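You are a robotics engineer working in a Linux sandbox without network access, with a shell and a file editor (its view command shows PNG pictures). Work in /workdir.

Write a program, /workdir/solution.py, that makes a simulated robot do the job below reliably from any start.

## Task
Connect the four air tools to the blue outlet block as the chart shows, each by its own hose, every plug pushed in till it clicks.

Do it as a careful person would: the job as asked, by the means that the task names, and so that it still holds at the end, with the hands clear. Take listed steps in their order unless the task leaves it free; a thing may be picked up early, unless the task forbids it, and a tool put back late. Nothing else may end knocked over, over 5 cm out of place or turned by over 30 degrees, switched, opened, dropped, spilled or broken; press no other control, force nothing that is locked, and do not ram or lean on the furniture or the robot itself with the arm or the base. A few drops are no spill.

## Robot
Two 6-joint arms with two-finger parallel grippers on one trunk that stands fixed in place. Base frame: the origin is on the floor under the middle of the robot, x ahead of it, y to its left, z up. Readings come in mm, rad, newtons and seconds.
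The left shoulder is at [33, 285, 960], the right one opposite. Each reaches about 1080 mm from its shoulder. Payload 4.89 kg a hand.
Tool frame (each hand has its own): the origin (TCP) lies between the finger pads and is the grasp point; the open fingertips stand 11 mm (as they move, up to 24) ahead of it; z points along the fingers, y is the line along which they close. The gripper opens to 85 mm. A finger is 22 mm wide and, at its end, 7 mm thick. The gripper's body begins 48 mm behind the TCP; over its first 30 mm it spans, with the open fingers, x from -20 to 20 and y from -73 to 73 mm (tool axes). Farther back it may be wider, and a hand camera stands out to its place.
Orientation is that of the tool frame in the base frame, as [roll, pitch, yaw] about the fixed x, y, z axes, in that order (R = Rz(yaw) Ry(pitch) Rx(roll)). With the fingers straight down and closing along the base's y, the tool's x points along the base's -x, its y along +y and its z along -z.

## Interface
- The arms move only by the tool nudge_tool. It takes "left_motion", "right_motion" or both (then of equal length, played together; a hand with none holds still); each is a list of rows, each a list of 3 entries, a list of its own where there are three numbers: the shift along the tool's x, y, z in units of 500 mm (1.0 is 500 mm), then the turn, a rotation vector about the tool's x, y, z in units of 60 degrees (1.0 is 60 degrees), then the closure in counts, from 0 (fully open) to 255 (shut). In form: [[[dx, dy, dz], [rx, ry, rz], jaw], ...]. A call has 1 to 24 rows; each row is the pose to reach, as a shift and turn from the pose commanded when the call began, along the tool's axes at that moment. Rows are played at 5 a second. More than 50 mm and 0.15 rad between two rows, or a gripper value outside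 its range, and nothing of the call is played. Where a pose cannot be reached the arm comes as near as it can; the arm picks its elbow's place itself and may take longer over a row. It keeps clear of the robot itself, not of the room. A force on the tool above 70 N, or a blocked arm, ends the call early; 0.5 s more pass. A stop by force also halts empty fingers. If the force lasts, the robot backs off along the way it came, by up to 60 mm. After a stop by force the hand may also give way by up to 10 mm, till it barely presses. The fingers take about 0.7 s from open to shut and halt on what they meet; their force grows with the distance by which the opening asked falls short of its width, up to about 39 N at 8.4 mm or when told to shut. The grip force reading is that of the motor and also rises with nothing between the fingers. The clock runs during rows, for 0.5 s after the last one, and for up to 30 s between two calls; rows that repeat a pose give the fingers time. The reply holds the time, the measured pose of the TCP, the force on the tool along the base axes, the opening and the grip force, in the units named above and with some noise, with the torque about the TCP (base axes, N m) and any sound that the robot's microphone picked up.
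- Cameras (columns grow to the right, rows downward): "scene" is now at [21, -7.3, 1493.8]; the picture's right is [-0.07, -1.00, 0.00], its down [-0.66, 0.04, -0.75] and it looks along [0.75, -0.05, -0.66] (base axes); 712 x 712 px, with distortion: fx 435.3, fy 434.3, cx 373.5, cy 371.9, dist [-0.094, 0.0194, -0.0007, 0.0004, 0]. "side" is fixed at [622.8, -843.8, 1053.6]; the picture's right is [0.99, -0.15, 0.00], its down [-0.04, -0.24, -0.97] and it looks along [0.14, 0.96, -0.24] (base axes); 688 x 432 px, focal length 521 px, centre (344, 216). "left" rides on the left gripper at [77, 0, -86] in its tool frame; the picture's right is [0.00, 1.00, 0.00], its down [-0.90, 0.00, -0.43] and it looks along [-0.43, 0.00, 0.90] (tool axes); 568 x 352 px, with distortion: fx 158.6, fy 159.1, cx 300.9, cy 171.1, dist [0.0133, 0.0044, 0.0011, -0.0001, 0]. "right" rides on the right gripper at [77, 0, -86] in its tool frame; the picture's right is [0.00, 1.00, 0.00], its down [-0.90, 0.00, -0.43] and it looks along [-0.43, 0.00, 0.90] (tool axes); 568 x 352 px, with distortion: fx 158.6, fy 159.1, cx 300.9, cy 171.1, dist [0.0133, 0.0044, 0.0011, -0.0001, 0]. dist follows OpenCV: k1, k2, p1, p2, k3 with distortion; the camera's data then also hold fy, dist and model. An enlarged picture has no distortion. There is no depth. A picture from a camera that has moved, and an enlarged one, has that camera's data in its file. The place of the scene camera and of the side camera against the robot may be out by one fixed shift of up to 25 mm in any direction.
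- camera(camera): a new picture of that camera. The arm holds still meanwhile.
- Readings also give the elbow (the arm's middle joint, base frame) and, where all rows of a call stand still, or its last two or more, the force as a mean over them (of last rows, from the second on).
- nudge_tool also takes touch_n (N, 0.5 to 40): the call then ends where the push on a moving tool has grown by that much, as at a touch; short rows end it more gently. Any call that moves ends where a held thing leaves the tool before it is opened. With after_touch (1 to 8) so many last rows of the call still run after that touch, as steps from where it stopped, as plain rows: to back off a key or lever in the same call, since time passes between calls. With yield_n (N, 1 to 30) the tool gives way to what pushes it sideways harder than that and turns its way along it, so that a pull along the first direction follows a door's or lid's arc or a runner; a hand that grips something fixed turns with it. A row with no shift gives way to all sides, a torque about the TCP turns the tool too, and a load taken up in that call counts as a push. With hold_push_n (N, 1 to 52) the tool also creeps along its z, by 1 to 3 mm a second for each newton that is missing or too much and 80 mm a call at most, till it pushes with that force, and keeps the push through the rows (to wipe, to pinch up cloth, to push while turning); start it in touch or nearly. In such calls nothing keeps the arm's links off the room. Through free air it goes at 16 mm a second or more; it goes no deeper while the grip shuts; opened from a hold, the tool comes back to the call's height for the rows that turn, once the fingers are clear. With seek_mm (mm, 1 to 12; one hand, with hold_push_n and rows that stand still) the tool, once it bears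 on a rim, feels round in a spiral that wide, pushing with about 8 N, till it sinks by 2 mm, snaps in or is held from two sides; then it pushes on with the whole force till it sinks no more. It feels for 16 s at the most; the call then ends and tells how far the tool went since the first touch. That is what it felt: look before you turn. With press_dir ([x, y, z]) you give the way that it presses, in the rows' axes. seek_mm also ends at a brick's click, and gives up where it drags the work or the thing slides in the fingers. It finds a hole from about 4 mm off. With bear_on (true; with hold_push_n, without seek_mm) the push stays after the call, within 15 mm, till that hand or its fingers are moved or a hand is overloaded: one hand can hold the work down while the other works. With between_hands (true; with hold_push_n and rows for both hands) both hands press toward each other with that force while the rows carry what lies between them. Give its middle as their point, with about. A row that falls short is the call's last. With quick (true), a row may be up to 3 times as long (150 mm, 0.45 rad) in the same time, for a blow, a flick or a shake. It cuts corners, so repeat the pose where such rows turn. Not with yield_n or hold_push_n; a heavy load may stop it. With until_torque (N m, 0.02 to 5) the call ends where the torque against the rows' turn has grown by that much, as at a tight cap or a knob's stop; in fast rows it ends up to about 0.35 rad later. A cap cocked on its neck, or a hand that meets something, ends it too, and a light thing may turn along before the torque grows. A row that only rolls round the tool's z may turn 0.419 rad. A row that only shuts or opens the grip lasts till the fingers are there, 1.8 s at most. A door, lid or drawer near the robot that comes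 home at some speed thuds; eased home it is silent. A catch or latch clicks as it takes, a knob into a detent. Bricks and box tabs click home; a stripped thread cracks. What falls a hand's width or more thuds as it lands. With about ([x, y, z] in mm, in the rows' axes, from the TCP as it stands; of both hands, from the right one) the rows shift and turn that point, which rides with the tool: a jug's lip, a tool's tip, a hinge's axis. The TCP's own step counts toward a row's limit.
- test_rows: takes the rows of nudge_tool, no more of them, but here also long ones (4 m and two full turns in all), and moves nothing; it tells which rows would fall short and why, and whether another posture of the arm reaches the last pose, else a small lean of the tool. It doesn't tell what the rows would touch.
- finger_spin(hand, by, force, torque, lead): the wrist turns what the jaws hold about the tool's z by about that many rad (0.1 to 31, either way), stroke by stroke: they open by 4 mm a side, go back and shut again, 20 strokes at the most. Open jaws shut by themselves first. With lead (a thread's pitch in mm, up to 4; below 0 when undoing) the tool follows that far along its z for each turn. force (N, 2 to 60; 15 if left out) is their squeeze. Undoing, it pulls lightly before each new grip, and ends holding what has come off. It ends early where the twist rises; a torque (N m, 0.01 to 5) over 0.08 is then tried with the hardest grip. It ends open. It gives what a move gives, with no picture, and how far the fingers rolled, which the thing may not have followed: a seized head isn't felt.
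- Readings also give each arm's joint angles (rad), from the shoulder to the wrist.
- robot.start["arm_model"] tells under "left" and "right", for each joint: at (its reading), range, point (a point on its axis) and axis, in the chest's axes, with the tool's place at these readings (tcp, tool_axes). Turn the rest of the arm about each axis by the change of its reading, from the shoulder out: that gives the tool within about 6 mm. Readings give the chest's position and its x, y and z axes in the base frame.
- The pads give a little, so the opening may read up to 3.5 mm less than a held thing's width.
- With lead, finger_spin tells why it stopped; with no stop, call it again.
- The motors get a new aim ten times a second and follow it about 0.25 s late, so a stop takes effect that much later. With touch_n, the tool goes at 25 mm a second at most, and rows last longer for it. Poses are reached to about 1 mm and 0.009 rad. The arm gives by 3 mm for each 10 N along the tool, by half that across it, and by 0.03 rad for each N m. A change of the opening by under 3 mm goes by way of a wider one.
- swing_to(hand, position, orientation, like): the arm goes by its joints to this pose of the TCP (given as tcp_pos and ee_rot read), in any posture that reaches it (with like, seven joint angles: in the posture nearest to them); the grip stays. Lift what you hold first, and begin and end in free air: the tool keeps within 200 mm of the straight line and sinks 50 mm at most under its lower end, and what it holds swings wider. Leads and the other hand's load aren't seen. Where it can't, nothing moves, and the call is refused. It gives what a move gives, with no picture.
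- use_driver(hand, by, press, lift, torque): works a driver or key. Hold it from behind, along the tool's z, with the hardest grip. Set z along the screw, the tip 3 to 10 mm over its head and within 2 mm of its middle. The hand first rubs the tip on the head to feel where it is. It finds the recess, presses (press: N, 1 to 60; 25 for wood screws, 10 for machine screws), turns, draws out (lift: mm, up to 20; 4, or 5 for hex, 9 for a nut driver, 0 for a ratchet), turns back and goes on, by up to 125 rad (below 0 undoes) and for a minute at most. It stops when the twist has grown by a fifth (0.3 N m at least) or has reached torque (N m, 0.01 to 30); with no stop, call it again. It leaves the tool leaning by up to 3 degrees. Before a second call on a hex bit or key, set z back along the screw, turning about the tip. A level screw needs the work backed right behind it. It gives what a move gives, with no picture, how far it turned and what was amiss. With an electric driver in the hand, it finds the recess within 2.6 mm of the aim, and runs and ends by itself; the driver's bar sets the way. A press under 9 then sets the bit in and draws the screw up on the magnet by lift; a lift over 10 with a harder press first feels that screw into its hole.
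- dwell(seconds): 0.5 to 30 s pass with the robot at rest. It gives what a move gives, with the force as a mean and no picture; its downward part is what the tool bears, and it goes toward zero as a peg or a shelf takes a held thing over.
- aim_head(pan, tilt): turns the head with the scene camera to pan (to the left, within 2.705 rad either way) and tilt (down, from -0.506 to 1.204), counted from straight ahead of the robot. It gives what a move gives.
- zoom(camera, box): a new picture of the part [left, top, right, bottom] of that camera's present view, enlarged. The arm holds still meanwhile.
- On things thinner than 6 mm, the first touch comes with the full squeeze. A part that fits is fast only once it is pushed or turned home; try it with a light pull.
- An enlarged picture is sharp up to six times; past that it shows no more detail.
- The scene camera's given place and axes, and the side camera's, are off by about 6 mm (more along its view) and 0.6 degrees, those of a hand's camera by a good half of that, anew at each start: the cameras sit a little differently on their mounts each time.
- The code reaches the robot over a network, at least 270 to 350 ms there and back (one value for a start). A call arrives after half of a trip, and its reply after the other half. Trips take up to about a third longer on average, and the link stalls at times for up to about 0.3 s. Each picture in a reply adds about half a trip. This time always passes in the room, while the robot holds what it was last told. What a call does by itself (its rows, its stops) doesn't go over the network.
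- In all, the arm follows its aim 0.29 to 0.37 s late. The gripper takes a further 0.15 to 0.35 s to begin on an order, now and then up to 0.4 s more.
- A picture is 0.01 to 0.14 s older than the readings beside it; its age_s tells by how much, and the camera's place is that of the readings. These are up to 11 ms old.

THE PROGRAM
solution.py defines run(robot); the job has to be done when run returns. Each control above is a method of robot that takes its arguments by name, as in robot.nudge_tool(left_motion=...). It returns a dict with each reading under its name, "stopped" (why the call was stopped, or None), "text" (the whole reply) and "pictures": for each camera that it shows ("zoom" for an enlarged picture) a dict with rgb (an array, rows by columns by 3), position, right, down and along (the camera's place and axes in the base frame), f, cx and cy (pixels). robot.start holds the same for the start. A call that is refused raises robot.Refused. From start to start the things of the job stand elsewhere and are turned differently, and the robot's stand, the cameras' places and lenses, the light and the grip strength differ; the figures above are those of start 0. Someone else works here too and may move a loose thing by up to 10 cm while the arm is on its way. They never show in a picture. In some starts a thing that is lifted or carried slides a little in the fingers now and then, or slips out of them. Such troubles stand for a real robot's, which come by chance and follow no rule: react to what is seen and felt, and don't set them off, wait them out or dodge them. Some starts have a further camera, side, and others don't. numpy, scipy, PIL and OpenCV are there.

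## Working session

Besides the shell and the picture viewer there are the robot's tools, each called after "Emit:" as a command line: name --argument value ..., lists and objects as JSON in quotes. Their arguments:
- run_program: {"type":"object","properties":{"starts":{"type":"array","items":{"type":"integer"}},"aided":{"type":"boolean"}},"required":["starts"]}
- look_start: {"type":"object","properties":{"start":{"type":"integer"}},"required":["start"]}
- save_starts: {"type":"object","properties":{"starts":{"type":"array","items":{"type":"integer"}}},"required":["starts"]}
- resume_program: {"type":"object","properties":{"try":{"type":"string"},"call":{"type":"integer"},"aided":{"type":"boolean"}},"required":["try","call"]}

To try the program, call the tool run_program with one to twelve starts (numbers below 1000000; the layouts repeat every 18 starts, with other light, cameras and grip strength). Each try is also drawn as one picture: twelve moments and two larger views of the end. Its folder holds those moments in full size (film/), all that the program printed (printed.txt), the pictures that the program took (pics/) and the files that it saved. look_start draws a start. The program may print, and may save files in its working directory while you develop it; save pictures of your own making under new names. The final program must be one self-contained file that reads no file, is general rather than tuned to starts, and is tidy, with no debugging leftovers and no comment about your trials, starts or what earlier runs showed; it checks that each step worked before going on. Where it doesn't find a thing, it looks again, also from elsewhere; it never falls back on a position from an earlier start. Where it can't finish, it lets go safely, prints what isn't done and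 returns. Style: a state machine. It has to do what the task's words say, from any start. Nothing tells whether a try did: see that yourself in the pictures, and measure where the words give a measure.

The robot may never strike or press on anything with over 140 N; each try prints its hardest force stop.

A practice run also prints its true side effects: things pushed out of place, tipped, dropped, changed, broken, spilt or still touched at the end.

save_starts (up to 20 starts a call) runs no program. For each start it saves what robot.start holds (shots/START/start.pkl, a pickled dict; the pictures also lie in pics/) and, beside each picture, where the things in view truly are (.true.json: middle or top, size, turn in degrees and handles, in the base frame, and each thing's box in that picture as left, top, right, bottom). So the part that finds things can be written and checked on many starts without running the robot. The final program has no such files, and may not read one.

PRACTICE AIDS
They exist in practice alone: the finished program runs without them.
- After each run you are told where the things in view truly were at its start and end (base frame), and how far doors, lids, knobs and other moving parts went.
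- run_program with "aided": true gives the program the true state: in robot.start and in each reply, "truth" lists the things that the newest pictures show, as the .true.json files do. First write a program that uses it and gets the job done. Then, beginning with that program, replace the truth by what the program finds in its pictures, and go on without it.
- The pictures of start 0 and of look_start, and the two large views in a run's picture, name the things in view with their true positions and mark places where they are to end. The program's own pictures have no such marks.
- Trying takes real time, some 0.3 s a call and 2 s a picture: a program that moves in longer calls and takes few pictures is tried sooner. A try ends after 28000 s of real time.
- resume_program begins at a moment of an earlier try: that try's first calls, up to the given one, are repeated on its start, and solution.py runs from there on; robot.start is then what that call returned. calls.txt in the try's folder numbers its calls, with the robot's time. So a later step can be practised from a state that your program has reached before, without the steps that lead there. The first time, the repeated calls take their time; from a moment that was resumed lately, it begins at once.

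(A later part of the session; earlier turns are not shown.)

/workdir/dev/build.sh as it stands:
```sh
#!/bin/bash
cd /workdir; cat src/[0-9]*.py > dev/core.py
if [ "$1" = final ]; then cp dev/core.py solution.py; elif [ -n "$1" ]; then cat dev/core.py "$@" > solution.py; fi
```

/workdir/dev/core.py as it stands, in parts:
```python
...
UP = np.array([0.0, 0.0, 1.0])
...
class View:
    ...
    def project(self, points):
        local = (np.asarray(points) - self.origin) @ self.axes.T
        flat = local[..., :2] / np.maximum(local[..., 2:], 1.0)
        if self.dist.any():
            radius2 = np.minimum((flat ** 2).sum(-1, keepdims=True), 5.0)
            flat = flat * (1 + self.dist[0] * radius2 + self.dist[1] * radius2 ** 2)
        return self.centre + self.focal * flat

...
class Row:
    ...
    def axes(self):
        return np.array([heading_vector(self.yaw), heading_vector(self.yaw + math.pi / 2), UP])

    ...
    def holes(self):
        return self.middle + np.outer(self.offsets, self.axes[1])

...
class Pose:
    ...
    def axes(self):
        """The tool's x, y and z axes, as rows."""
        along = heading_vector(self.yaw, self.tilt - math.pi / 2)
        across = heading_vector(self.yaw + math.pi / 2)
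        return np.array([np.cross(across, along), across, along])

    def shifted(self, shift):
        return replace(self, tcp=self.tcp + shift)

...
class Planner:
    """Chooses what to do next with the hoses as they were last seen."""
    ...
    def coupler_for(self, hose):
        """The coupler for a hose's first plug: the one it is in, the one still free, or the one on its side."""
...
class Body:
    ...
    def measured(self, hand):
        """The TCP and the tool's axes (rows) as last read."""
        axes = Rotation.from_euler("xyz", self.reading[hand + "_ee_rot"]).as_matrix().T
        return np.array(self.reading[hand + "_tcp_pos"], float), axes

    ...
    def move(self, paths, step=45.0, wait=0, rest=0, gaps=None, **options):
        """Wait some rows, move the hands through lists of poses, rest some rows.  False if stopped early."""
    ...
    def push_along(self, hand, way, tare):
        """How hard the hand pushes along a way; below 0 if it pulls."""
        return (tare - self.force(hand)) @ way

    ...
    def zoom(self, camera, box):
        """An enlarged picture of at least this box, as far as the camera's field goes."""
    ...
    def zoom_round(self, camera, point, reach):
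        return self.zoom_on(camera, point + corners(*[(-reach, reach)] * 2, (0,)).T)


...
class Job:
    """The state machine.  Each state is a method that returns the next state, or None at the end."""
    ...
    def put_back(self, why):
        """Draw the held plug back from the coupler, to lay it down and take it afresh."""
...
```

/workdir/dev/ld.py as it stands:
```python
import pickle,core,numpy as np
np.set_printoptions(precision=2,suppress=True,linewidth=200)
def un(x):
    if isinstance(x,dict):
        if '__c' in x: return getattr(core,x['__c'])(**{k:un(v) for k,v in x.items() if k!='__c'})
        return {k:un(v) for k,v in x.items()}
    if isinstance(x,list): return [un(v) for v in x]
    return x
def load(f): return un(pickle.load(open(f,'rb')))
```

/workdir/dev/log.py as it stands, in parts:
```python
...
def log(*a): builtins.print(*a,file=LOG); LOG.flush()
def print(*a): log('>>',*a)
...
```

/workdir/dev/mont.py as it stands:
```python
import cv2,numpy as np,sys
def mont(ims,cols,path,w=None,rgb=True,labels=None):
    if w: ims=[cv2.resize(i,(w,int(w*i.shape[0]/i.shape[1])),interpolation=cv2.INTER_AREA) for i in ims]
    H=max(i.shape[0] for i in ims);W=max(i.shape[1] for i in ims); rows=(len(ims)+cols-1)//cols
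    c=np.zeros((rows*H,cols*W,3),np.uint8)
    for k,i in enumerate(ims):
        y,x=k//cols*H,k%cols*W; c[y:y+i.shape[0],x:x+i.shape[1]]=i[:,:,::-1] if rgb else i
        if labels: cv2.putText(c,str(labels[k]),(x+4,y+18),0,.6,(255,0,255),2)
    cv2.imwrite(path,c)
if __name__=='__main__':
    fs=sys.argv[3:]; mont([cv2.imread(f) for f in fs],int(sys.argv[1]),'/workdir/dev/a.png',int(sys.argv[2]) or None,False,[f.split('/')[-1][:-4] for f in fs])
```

View /workdir/dev/a.png

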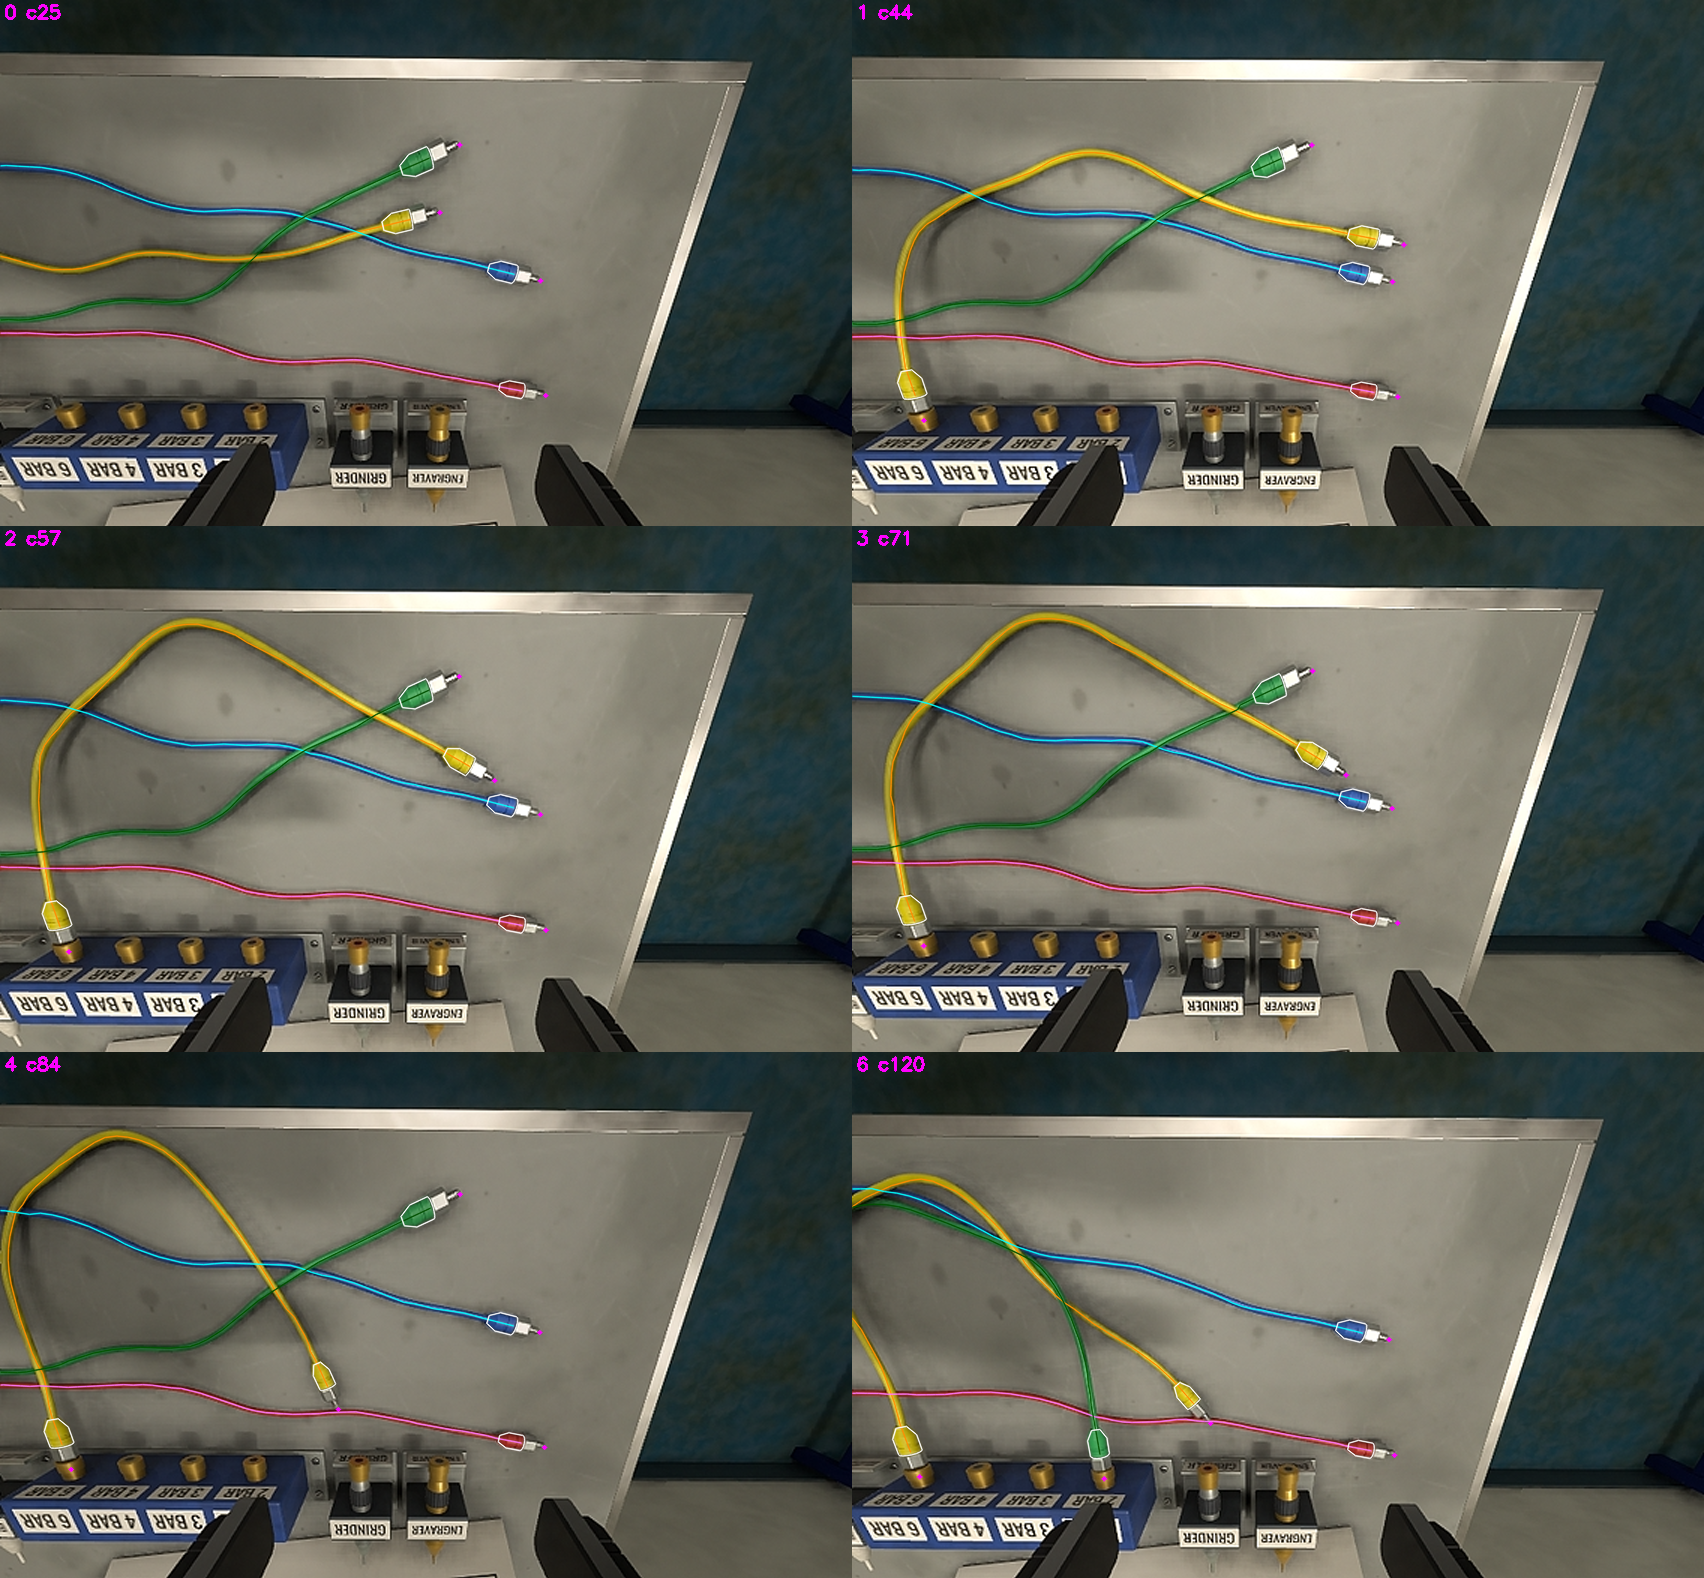

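```bash
cd /workdir; cat > solution.py <<'E'
import numpy as np, cv2
def run(robot):
    ims=[]
    def shot(t):
        z=robot.zoom(camera='right',box=[250,180,350,242+20])['pictures']['zoom']['rgb']
        z=np.ascontiguousarray(z); cv2.putText(z,t,(5,20),0,0.7,(255,0,255),2); ims.append(z)
    shot('0')
    for k in range(12):
        r=robot.nudge_tool(right_motion=[[[-2/500,0,0],[0,0,0],255]]*3)
        print(k,r['right_tcp_pos'],r['right_ee_rot'],r['right_mean force'],r['right_wrist_torque'],r['right_finger_gap'],r['right_gripper_force'],r.get('heard'))
        if k in(1,3,5,7,9,11): shot(str(k))
    r=robot.nudge_tool(right_motion=[[[k*3/500,0,0],[0,0,0],255] for k in range(1,10)])
    print(r['right_tcp_pos'],r['right_force'],r.get('heard'))
    shot('back')
    cv2.imwrite('m.png',np.vstack([np.hstack(ims[k:k+2]) for k in range(0,8,2)])[...,::-1])
E
```

```text
(no output)
```

Emit:
resume_program --try "009_start22" --call 166

```text
start 22: the program ran to its end; ended at 370 s after 21 calls; force stops 0; side effects: none; picture: runs/010_start22/film.png
truly, at the start (base frame, mm): yellow air hose middle [667.0, -77.0, 745.0]; yellow plug middle [643.0, 159.0, 748.0], turned -75.0 degrees; yellow plug middle [653.0, -316.0, 747.0], turned 169.0 degrees; blue air hose middle [636.0, 5.0, 743.0]; blue plug middle [682.0, 241.0, 747.0], turned 69.0 degrees; blue plug middle [599.0, -232.0, 747.0], turned 89.0 degrees; red air hose middle [752.0, 25.0, 743.0]; red plug middle [784.0, 263.0, 747.0], turned 77.0 degrees; red plug middle [735.0, -213.0, 747.0], turned 115.0 degrees; green air hose middle [689.0, -49.0, 744.0]; green plug middle [604.0, 172.0, 747.0], turned -68.0 degrees; green plug middle [722.0, -282.0, 747.0], turned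 -8.0 degrees
truly, at the end (base frame, mm): yellow air hose middle [652.0, -51.0, 757.0]; yellow plug middle [743.0, 106.0, 748.0], turned 132.0 degrees; yellow plug middle [770.0, -115.0, 784.0], turned -171.0 degrees; blue air hose middle [551.0, -42.0, 740.0]; blue plug middle [614.0, 139.0, 747.0], turned -63.0 degrees; blue plug middle [654.0, -238.0, 747.0], turned -139.0 degrees; red air hose middle [752.0, 25.0, 743.0]; red plug middle [784.0, 263.0, 747.0], turned 77.0 degrees; red plug middle [735.0, -213.0, 747.0], turned 160.0 degrees; green air hose middle [657.0, -79.0, 760.0]; green plug middle [771.0, 35.0, 785.0], turned -42.0 degrees; green plug middle [767.0, -200.0, 784.0], turned 162.0 degrees; scrap tray middle [788.0, -550.0, 755.0], turned -90.0 degrees; air line chart middle [997.0, 62.0, 873.0], turned -82.0 degrees
0 [758.3, -265.9, 815.1] [3.1, 0.009, 3.127] [-0.21, 0.01, 0.2] [0.0, 0.0, -0.03] 0.0 22.5 None
1 [760.6, -266.3, 814.2] [3.1, 0.009, 3.127] [0.36, 0.1, 0.12] [0.02, 0.0, 0.0] 0.0 22.4 None
2 [762.7, -265.4, 815.5] [3.1, 0.009, 3.127] [0.12, -0.07, 0.15] [0.01, 0.01, 0.0] 0.0 22.9 None
3 [764.9, -264.7, 815.2] [3.1, 0.009, 3.127] [0.16, 0.11, -0.1] [0.02, -0.01, 0.01] 0.0 23.0 None
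4 [766.6, -264.7, 815.4] [3.1, 0.009, 3.127] [-0.1, 0.21, -0.05] [-0.01, 0.0, -0.01] 0.0 22.3 None
5 [768.5, -265.0, 815.2] [3.1, 0.009, 3.127] [0.23, 0.25, -0.28] [0.0, 0.02, 0.02] 0.0 22.9 None
6 [770.6, -265.2, 815.3] [3.1, 0.009, 3.127] [0.23, 0.24, -0.23] [-0.03, 0.03, 0.0] 0.0 22.9 None
7 [771.5, -265.9, 814.8] [3.1, 0.009, 3.127] [0.1, 0.02, 0.26] [0.01, 0.01, 0.0] 0.0 23.0 None
8 [771.9, -265.9, 815.0] [3.1, 0.003, 3.128] [-5.12, 0.05, 1.26] [0.01, 0.11, 0.03] 0.0 22.9 None
9 [772.0, -265.9, 815.1] [3.1, 0.0, 3.129] [-9.6, 0.05, 2.06] [-0.01, 0.2, 0.02] 0.0 22.6 None
10 [772.0, -265.7, 815.3] [3.101, -0.011, 3.129] [-17.95, -1.99, 4.78] [0.0, 0.32, 0.03] 0.0 23.0 None
11 [772.1, -265.7, 815.3] [3.101, -0.012, 3.129] [-21.79, -2.06, 7.61] [-0.04, 0.46, 0.06] 0.0 22.8 None
[754.0, -265.4, 813.9] [0.3, -0.7, -0.8] None
```

```bash
cd /workdir/dev; cat > t8.py <<'E'
from ld import *
from core import *
from mont import mont
import sys,glob,re,cv2
ims=[];L=[]
for run in sys.argv[1:]:
    d0=glob.glob(f'../runs/{run}*')[0]
    D=load(d0+'/d.pkl'); log=open(d0+'/log.txt').read()
    for d in D:
        if d['kind']=='line_up':
            c=d['call']; m=re.search(r'c%d t\d+ (\w) \d+  \[([^\]]*)\]'%(c-1),log); tcp=np.array(m.group(2).split(),float)
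            nxt=log[m.end():]; res=re.search(r'>>.*',nxt).group(0); p=re.search(r"touch_n': 26.0} \[([^\]]*)\] e \[([^\]]*)\] F \[([^\]]*)\] gap (\S+)",nxt)
            print(run,c,m.group(1),d['colour'],'guess',d['guess'].centre-tcp,'fit',d['plug'].centre-tcp,'q %.2f'%d['plug'].quality,'| tcp',p.group(1),'e',p.group(2),'F',p.group(3),p.group(4),res[-22:])
            im=d['view'].rgb.copy(); pl=d['plug']
            for a in (-13,0,12,22):
                u=d['view'].project(pl.centre+a*pl.axis); cv2.circle(im,tuple(int(x) for x in u),2,(255,0,255),-1)
            ims.append(im);L.append(f'{run} c{c} {res[-12:]}')
mont(ims[-12:],3,'a.png',labels=L[-12:])
E
python t8.py 009_start21 009_start22
```

```text
009_start21 31 r blue guess [  1.93  -0.01 -16.36] fit [ -0.45  -0.26 -16.43] q 0.61 | tcp  772.3 -315.2  800.9 e -7.2  0.3 -0.1 F -24.1  -1.4   6.1 15.7 licked into coupler 7.
009_start21 49 r blue guess [  1.57   0.   -16.45] fit [ -0.39  -0.4  -16.72] q 0.68 | tcp  772.  -114.8  801.4 e -7.7  0.   0.1 F -3.9 -1.1  1.7 15.6 licked into coupler 4.
009_start21 68 l red guess [  2.02  -0.   -16.26] fit [ -0.39   0.47 -16.5 ] q 0.51 | tcp 772.3 134.8 800.8 e -7.9  0.  -0.3 F -4.3  1.9  0.1 15.5 licked into coupler 0.
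009_start21 97 r red guess [  3.64  -0.02 -17.14] fit [  1.03  -0.38 -16.93] q 0.71 | tcp 769.9 -65.1 801.4 e -8.5 -0.5 -0.1 F -4.6 -0.8  0.9 13.7 licked into coupler 3.
009_start21 113 r yellow guess [  2.8   -0.01 -16.36] fit [  0.98  -0.47 -16.21] q 0.61 | tcp  771.5 -165.   799.7 e -6.7 -0.1 -1.1 F -21.9  -7.2   6.1 15.5 licked into coupler 5.
009_start21 131 l yellow guess [  3.44   0.02 -16.46] fit [  1.61   0.49 -16.4 ] q 0.50 | tcp 771.6  69.9 800.5 e -6.4  0.2 -0.4 F -20.5   3.6   6.2 15.7 licked into coupler 1.
009_start21 149 l green guess [  2.44  -0.   -16.58] fit [ -1.26   0.41 -17.7 ] q 0.44 | tcp 772.  -16.1 799.4 e -8.7 -0.7 -2.9 F -24.6   3.7  -0.2 13.7 e plug didn't snap in.
009_start21 183 r green guess [  2.27  -0.01 -16.26] fit [ -0.65  -0.39 -16.49] q 0.65 | tcp  772.2 -250.1  801.1 e -7.5  0.1  0.1 F -21.5  -4.4   4.7 15.6 licked into coupler 6.
009_start21 200 l green guess [  1.71  -0.01 -16.15] fit [ -0.53   0.5  -16.49] q 0.53 | tcp 771.9 -15.  800.9 e -8.1  0.5 -0.1 F -23.    0.9   2.4 15.7 licked into coupler 2.
009_start22 31 r yellow guess [  2.48  -0.01 -15.7 ] fit [  2.14   0.23 -15.72] q 0.67 | tcp  772.2 -115.1  799.5 e -6.   0.1 -1.4 F -23.5  -4.6   2.4 15.6 licked into coupler 5.
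009_start22 91 r green guess [  1.79  -0.   -15.39] fit [  1.46   0.15 -15.53] q 0.66 | tcp  772.1 -199.9  801.1 e -6.9 -0.1  0.4 F -24.   -5.6   4.8 15.4 licked into coupler 6.
009_start22 108 l green guess [  2.31   0.01 -15.7 ] fit [  1.05  -0.39 -16.27] q 0.45 | tcp 772.1  35.1 801.4 e -7.   0.1 -0.1 F -23.    4.6   3.  15.8 licked into coupler 2.
009_start22 126 r blue guess [  1.44   0.   -15.49] fit [  1.5    0.36 -15.4 ] q 0.63 | tcp  772.2 -265.   799.1 e -6.7 -0.2 -1.5 F -2.6 -2.3  0.9 15.2 e plug didn't snap in.
009_start22 146 l blue guess [ -0.34  -0.   -15.7 ] fit [ -1.45  -0.64 -16.06] q 0.49 | tcp 772.2 -65.2 801.3 e -9.5 -0.7  0.  F -24.4   1.9   5.7 15.5 licked into coupler 4.
009_start22 164 r blue guess [  0.97  -0.   -15.69] fit [ -0.12   0.33 -15.81] q 0.67 | tcp  772.2 -264.9  798.7 e -8.4 -0.1 -2.3 F -3.6  0.2 -0.7 15.7 e plug didn't snap in.
009_start22 185 r blue guess [  2.97  -0.   -15.39] fit [  2.54   0.44 -15.4 ] q 0.61 | tcp  772.1 -264.8  798.  e -5.8  0.1 -2.6 F -19.9  -6.6   0.  13.6 e plug didn't snap in.
009_start22 204 l red guess [  2.17   0.01 -15.6 ] fit [  0.6   -0.13 -15.68] q 0.48 | tcp 772.1 184.7 800.3 e -7.3 -0.2 -0.6 F -24.6   2.6   3.1 15.6 licked into coupler 0.
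009_start22 311 r yellow guess [  3.91   0.02 -16.6 ] fit [  3.66   0.47 -16.61] q 0.74 | tcp 769.3 119.9 802.  e -7.1  0.6  0.2 F -23.   -5.1   2.1 13.4 licked into coupler 1.
```

View /workdir/dev/a.png

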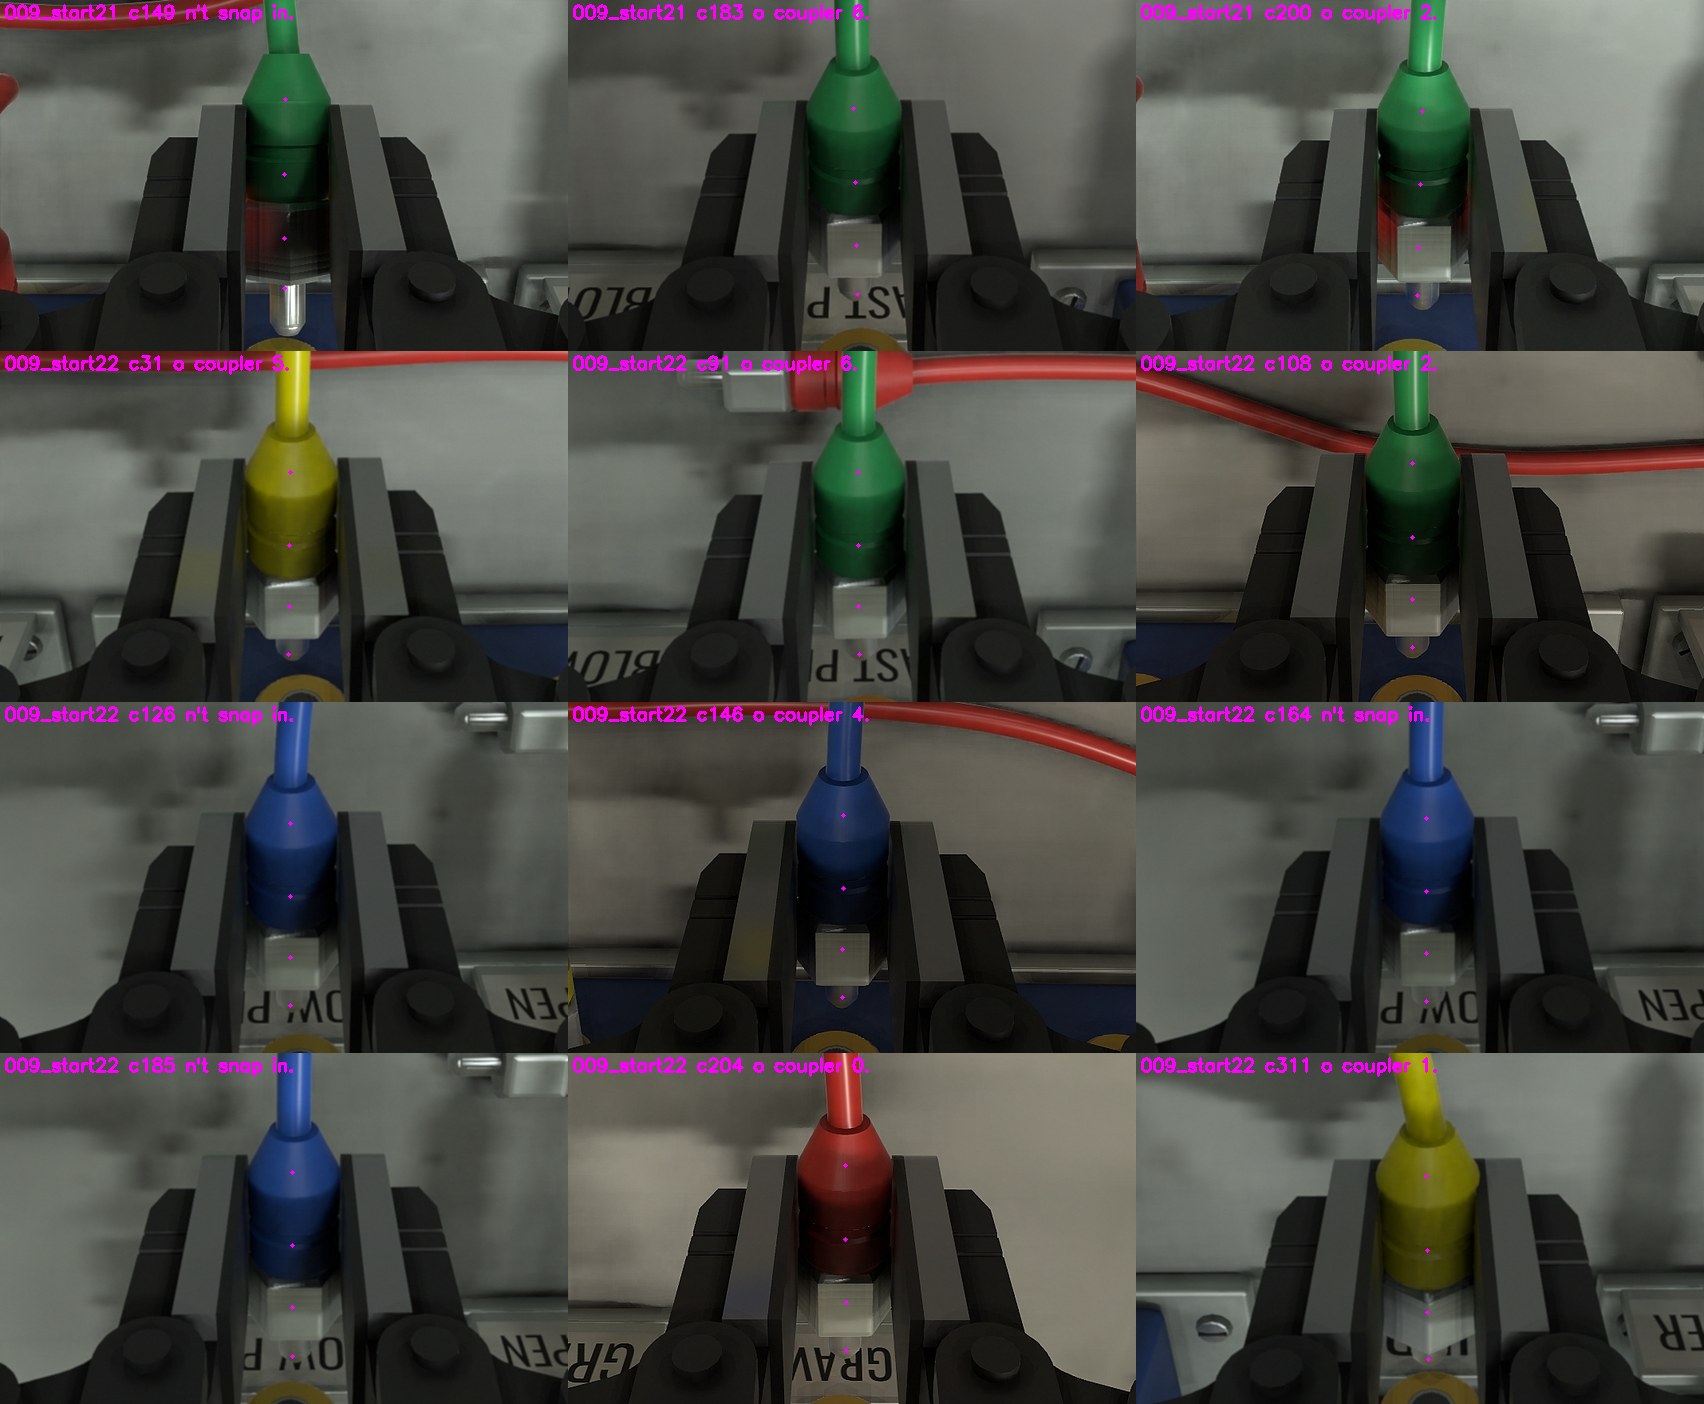

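```bash
cd /workdir; cat > dev/x1.py <<'E'
Job.MOST_TASKS=4
_cost=Planner.cost
Planner.cost=lambda self,hose: _cost(self,hose)-1000*(self.coupler_for(hose)==7)
IMS=[]
def shot(body,hand,t):
    v=body.zoom_round(hand,body.measured(hand)[0]-17*UP,32); z=np.ascontiguousarray(v.rgb); cv2.putText(z,t,(5,20),0,0.7,(255,0,255),2); IMS.append(z)
    n=len(IMS); cv2.imwrite('m.png',np.vstack([np.hstack((IMS+[0*z]*3)[k:k+4]) for k in range(0,n,4)])[...,::-1])
def push(self):
    body, task, way = self.body, self.task, self.row.axes[0]
    hand, body.sounds = task.hold.hand, ""
    log('-- push',task.coupler,task.hold.place,'face',self.row.holes[task.coupler],'grip',body.reading[hand+'_gripper_force'])
    shot(body,hand,'before %d'%task.coupler)
    body.move({hand:[body.aim[hand].shifted(3*way)]},step=1.5,rest=2)
    for k in range(17):
        body.move({hand:[body.aim[hand].shifted(1.3*way)]},rest=2)
        if k in (5,10): shot(body,hand,'k%d'%k)
        if body.push_along(hand,way,self.tare)>26: break
    shot(body,hand,'after')
    return self.try_pull if "snap" in body.sounds else self.put_back("no snap")
Job.push=push
E
cd dev; ./build.sh dev/log.py dev/x1.py
```

```text
(no output)
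```

Emit:
run_program --starts '[22,21,40,23]'

```text
start 22: the program ran to its end; ended at 269 s after 166 calls; force stops 0; side effects: none; picture: runs/011_start22/film.png
truly, at the start (base frame, mm): yellow air hose middle [667.0, -77.0, 745.0]; yellow plug middle [643.0, 159.0, 748.0], turned -75.0 degrees; yellow plug middle [653.0, -316.0, 747.0], turned 169.0 degrees; blue air hose middle [636.0, 5.0, 743.0]; blue plug middle [682.0, 241.0, 747.0], turned 69.0 degrees; blue plug middle [599.0, -232.0, 747.0], turned 89.0 degrees; red air hose middle [752.0, 25.0, 743.0]; red plug middle [784.0, 263.0, 747.0], turned 77.0 degrees; red plug middle [735.0, -213.0, 747.0], turned 115.0 degrees; green air hose middle [689.0, -49.0, 744.0]; green plug middle [604.0, 172.0, 747.0], turned -68.0 degrees; green plug middle [722.0, -282.0, 747.0], turned -8.0 degrees
truly, at the end (base frame, mm): yellow air hose middle [667.0, -25.0, 761.0]; yellow plug middle [770.0, 120.0, 784.0], turned 39.0 degrees; yellow plug middle [770.0, -115.0, 784.0], turned 142.0 degrees; blue air hose middle [654.0, -108.0, 755.0]; blue plug middle [694.0, 97.0, 750.0], turned -40.0 degrees; blue plug middle [770.0, -265.0, 784.0], turned -99.0 degrees; red air hose middle [752.0, 25.0, 743.0]; red plug middle [784.0, 263.0, 747.0], turned 77.0 degrees; red plug middle [735.0, -213.0, 747.0], turned 115.0 degrees; green air hose middle [643.0, -75.0, 744.0]; green plug middle [578.0, 153.0, 747.0], turned -156.0 degrees; green plug middle [732.0, -298.0, 747.0], turned 25.0 degrees; clamp flange middle [748.0, -750.0, 861.0], turned -90.0 degrees; scrap tray middle [788.0, -550.0, 755.0], turned -90.0 degrees; clogged brush middle [748.0, -750.0, 844.0], turned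 -90.0 degrees
clicked 3 tasks 4 setbacks {4: 1} real 369

start 21: the program ran to its end; ended at 261 s after 158 calls; force stops 0; side effects: none; picture: runs/011_start21/film.png
truly, at the start (base frame, mm): yellow air hose middle [748.0, -201.0, 744.0]; yellow plug middle [687.0, 30.0, 747.0], turned -164.0 degrees; yellow plug middle [801.0, -435.0, 747.0], turned 16.0 degrees; blue air hose middle [601.0, -171.0, 743.0]; blue plug middle [596.0, 68.0, 747.0], turned 31.0 degrees; blue plug middle [607.0, -411.0, 747.0], turned 105.0 degrees; red air hose middle [781.0, 72.0, 748.0]; red plug middle [846.0, 302.0, 747.0], turned 160.0 degrees; red plug middle [718.0, -159.0, 748.0], turned -26.0 degrees; green air hose middle [735.0, -133.0, 743.0]; green plug middle [745.0, 104.0, 747.0], turned 171.0 degrees; green plug middle [697.0, -369.0, 747.0], turned -176.0 degrees
truly, at the end (base frame, mm): yellow air hose middle [748.0, -201.0, 744.0]; yellow plug middle [687.0, 30.0, 747.0], turned -167.0 degrees; yellow plug middle [801.0, -435.0, 747.0], turned 17.0 degrees; blue air hose middle [655.0, -214.0, 760.0]; blue plug middle [770.0, -115.0, 784.0], turned 23.0 degrees; blue plug middle [771.0, -315.0, 785.0], turned 161.0 degrees; red air hose middle [690.0, 140.0, 781.0]; red plug middle [771.0, 134.0, 785.0], turned 91.0 degrees; red plug middle [744.0, 43.0, 751.0], turned 110.0 degrees; green air hose middle [734.0, -133.0, 743.0]; green plug middle [740.0, 104.0, 747.0], turned 138.0 degrees; green plug middle [697.0, -369.0, 747.0], turned 177.0 degrees; scrap tray middle [788.0, -600.0, 755.0], turned -90.0 degrees
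clicked 3 tasks 4 setbacks {3: 1} real 340

start 40: the program ran to its end; ended at 264 s after 158 calls; force stops 0; side effects: none; picture: runs/011_start40/film.png
truly, at the start (base frame, mm): yellow air hose middle [667.0, -78.0, 745.0]; yellow plug middle [643.0, 159.0, 748.0], turned -75.0 degrees; yellow plug middle [653.0, -316.0, 747.0], turned 169.0 degrees; blue air hose middle [636.0, 5.0, 743.0]; blue plug middle [682.0, 241.0, 747.0], turned 69.0 degrees; blue plug middle [599.0, -232.0, 747.0], turned 89.0 degrees; red air hose middle [752.0, 25.0, 743.0]; red plug middle [784.0, 263.0, 747.0], turned 77.0 degrees; red plug middle [735.0, -214.0, 747.0], turned 115.0 degrees; green air hose middle [689.0, -49.0, 744.0]; green plug middle [604.0, 172.0, 747.0], turned -68.0 degrees; green plug middle [722.0, -283.0, 747.0], turned -8.0 degrees; scrap tray middle [788.0, -550.0, 755.0], turned -90.0 degrees
truly, at the end (base frame, mm): yellow air hose middle [647.0, -148.0, 747.0]; yellow plug middle [648.0, 86.0, 747.0], turned 16.0 degrees; yellow plug middle [599.0, -382.0, 747.0], turned 170.0 degrees; blue air hose middle [692.0, -200.0, 783.0]; blue plug middle [634.0, -107.0, 749.0], turned 19.0 degrees; blue plug middle [768.0, -264.0, 784.0], turned -112.0 degrees; red air hose middle [752.0, 25.0, 743.0]; red plug middle [784.0, 263.0, 747.0], turned 77.0 degrees; red plug middle [735.0, -214.0, 747.0], turned 172.0 degrees; green air hose middle [676.0, -114.0, 762.0]; green plug middle [771.0, 35.0, 785.0], turned 19.0 degrees; green plug middle [771.0, -200.0, 785.0], turned -114.0 degrees; clamp flange middle [748.0, -750.0, 861.0], turned -90.0 degrees; scrap tray middle [788.0, -550.0, 755.0], turned -90.0 degrees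; clogged brush middle [748.0, -750.0, 844.0], turned -90.0 degrees
clicked 2 tasks 4 setbacks {4: 1} real 357

start 23: the program ran to its end; ended at 249 s after 154 calls; force stops 0; side effects: none; picture: runs/011_start23/film.png
truly, at the start (base frame, mm): yellow air hose middle [788.0, 164.0, 744.0]; yellow plug middle [726.0, 395.0, 747.0], turned 170.0 degrees; yellow plug middle [877.0, -57.0, 748.0], turned -56.0 degrees; blue air hose middle [701.0, 54.0, 743.0]; blue plug middle [705.0, 294.0, 747.0], turned 30.0 degrees; blue plug middle [697.0, -186.0, 747.0], turned 101.0 degrees; red air hose middle [839.0, 11.0, 743.0]; red plug middle [840.0, 250.0, 747.0], turned -154.0 degrees; red plug middle [845.0, -228.0, 747.0], turned -154.0 degrees; green air hose middle [733.0, -13.0, 743.0]; green plug middle [753.0, 226.0, 747.0], turned 121.0 degrees; green plug middle [712.0, -252.0, 747.0], turned 120.0 degrees
truly, at the end (base frame, mm): yellow air hose middle [788.0, 164.0, 744.0]; yellow plug middle [726.0, 395.0, 747.0], turned 174.0 degrees; yellow plug middle [877.0, -57.0, 748.0], turned -56.0 degrees; blue air hose middle [755.0, -63.0, 760.0]; blue plug middle [871.0, 35.0, 785.0], turned -51.0 degrees; blue plug middle [871.0, -165.0, 785.0], turned -159.0 degrees; red air hose middle [839.0, 11.0, 743.0]; red plug middle [840.0, 250.0, 747.0], turned -167.0 degrees; red plug middle [845.0, -228.0, 747.0], turned -161.0 degrees; green air hose middle [737.0, 37.0, 755.0]; green plug middle [746.0, 258.0, 747.0], turned -15.0 degrees; green plug middle [870.0, -100.0, 784.0], turned -96.0 degrees; clamp flange middle [848.0, -650.0, 861.0], turned -90.0 degrees; clogged brush middle [848.0, -650.0, 844.0], turned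 -90.0 degrees
clicked 3 tasks 4 setbacks {7: 1} real 311
```

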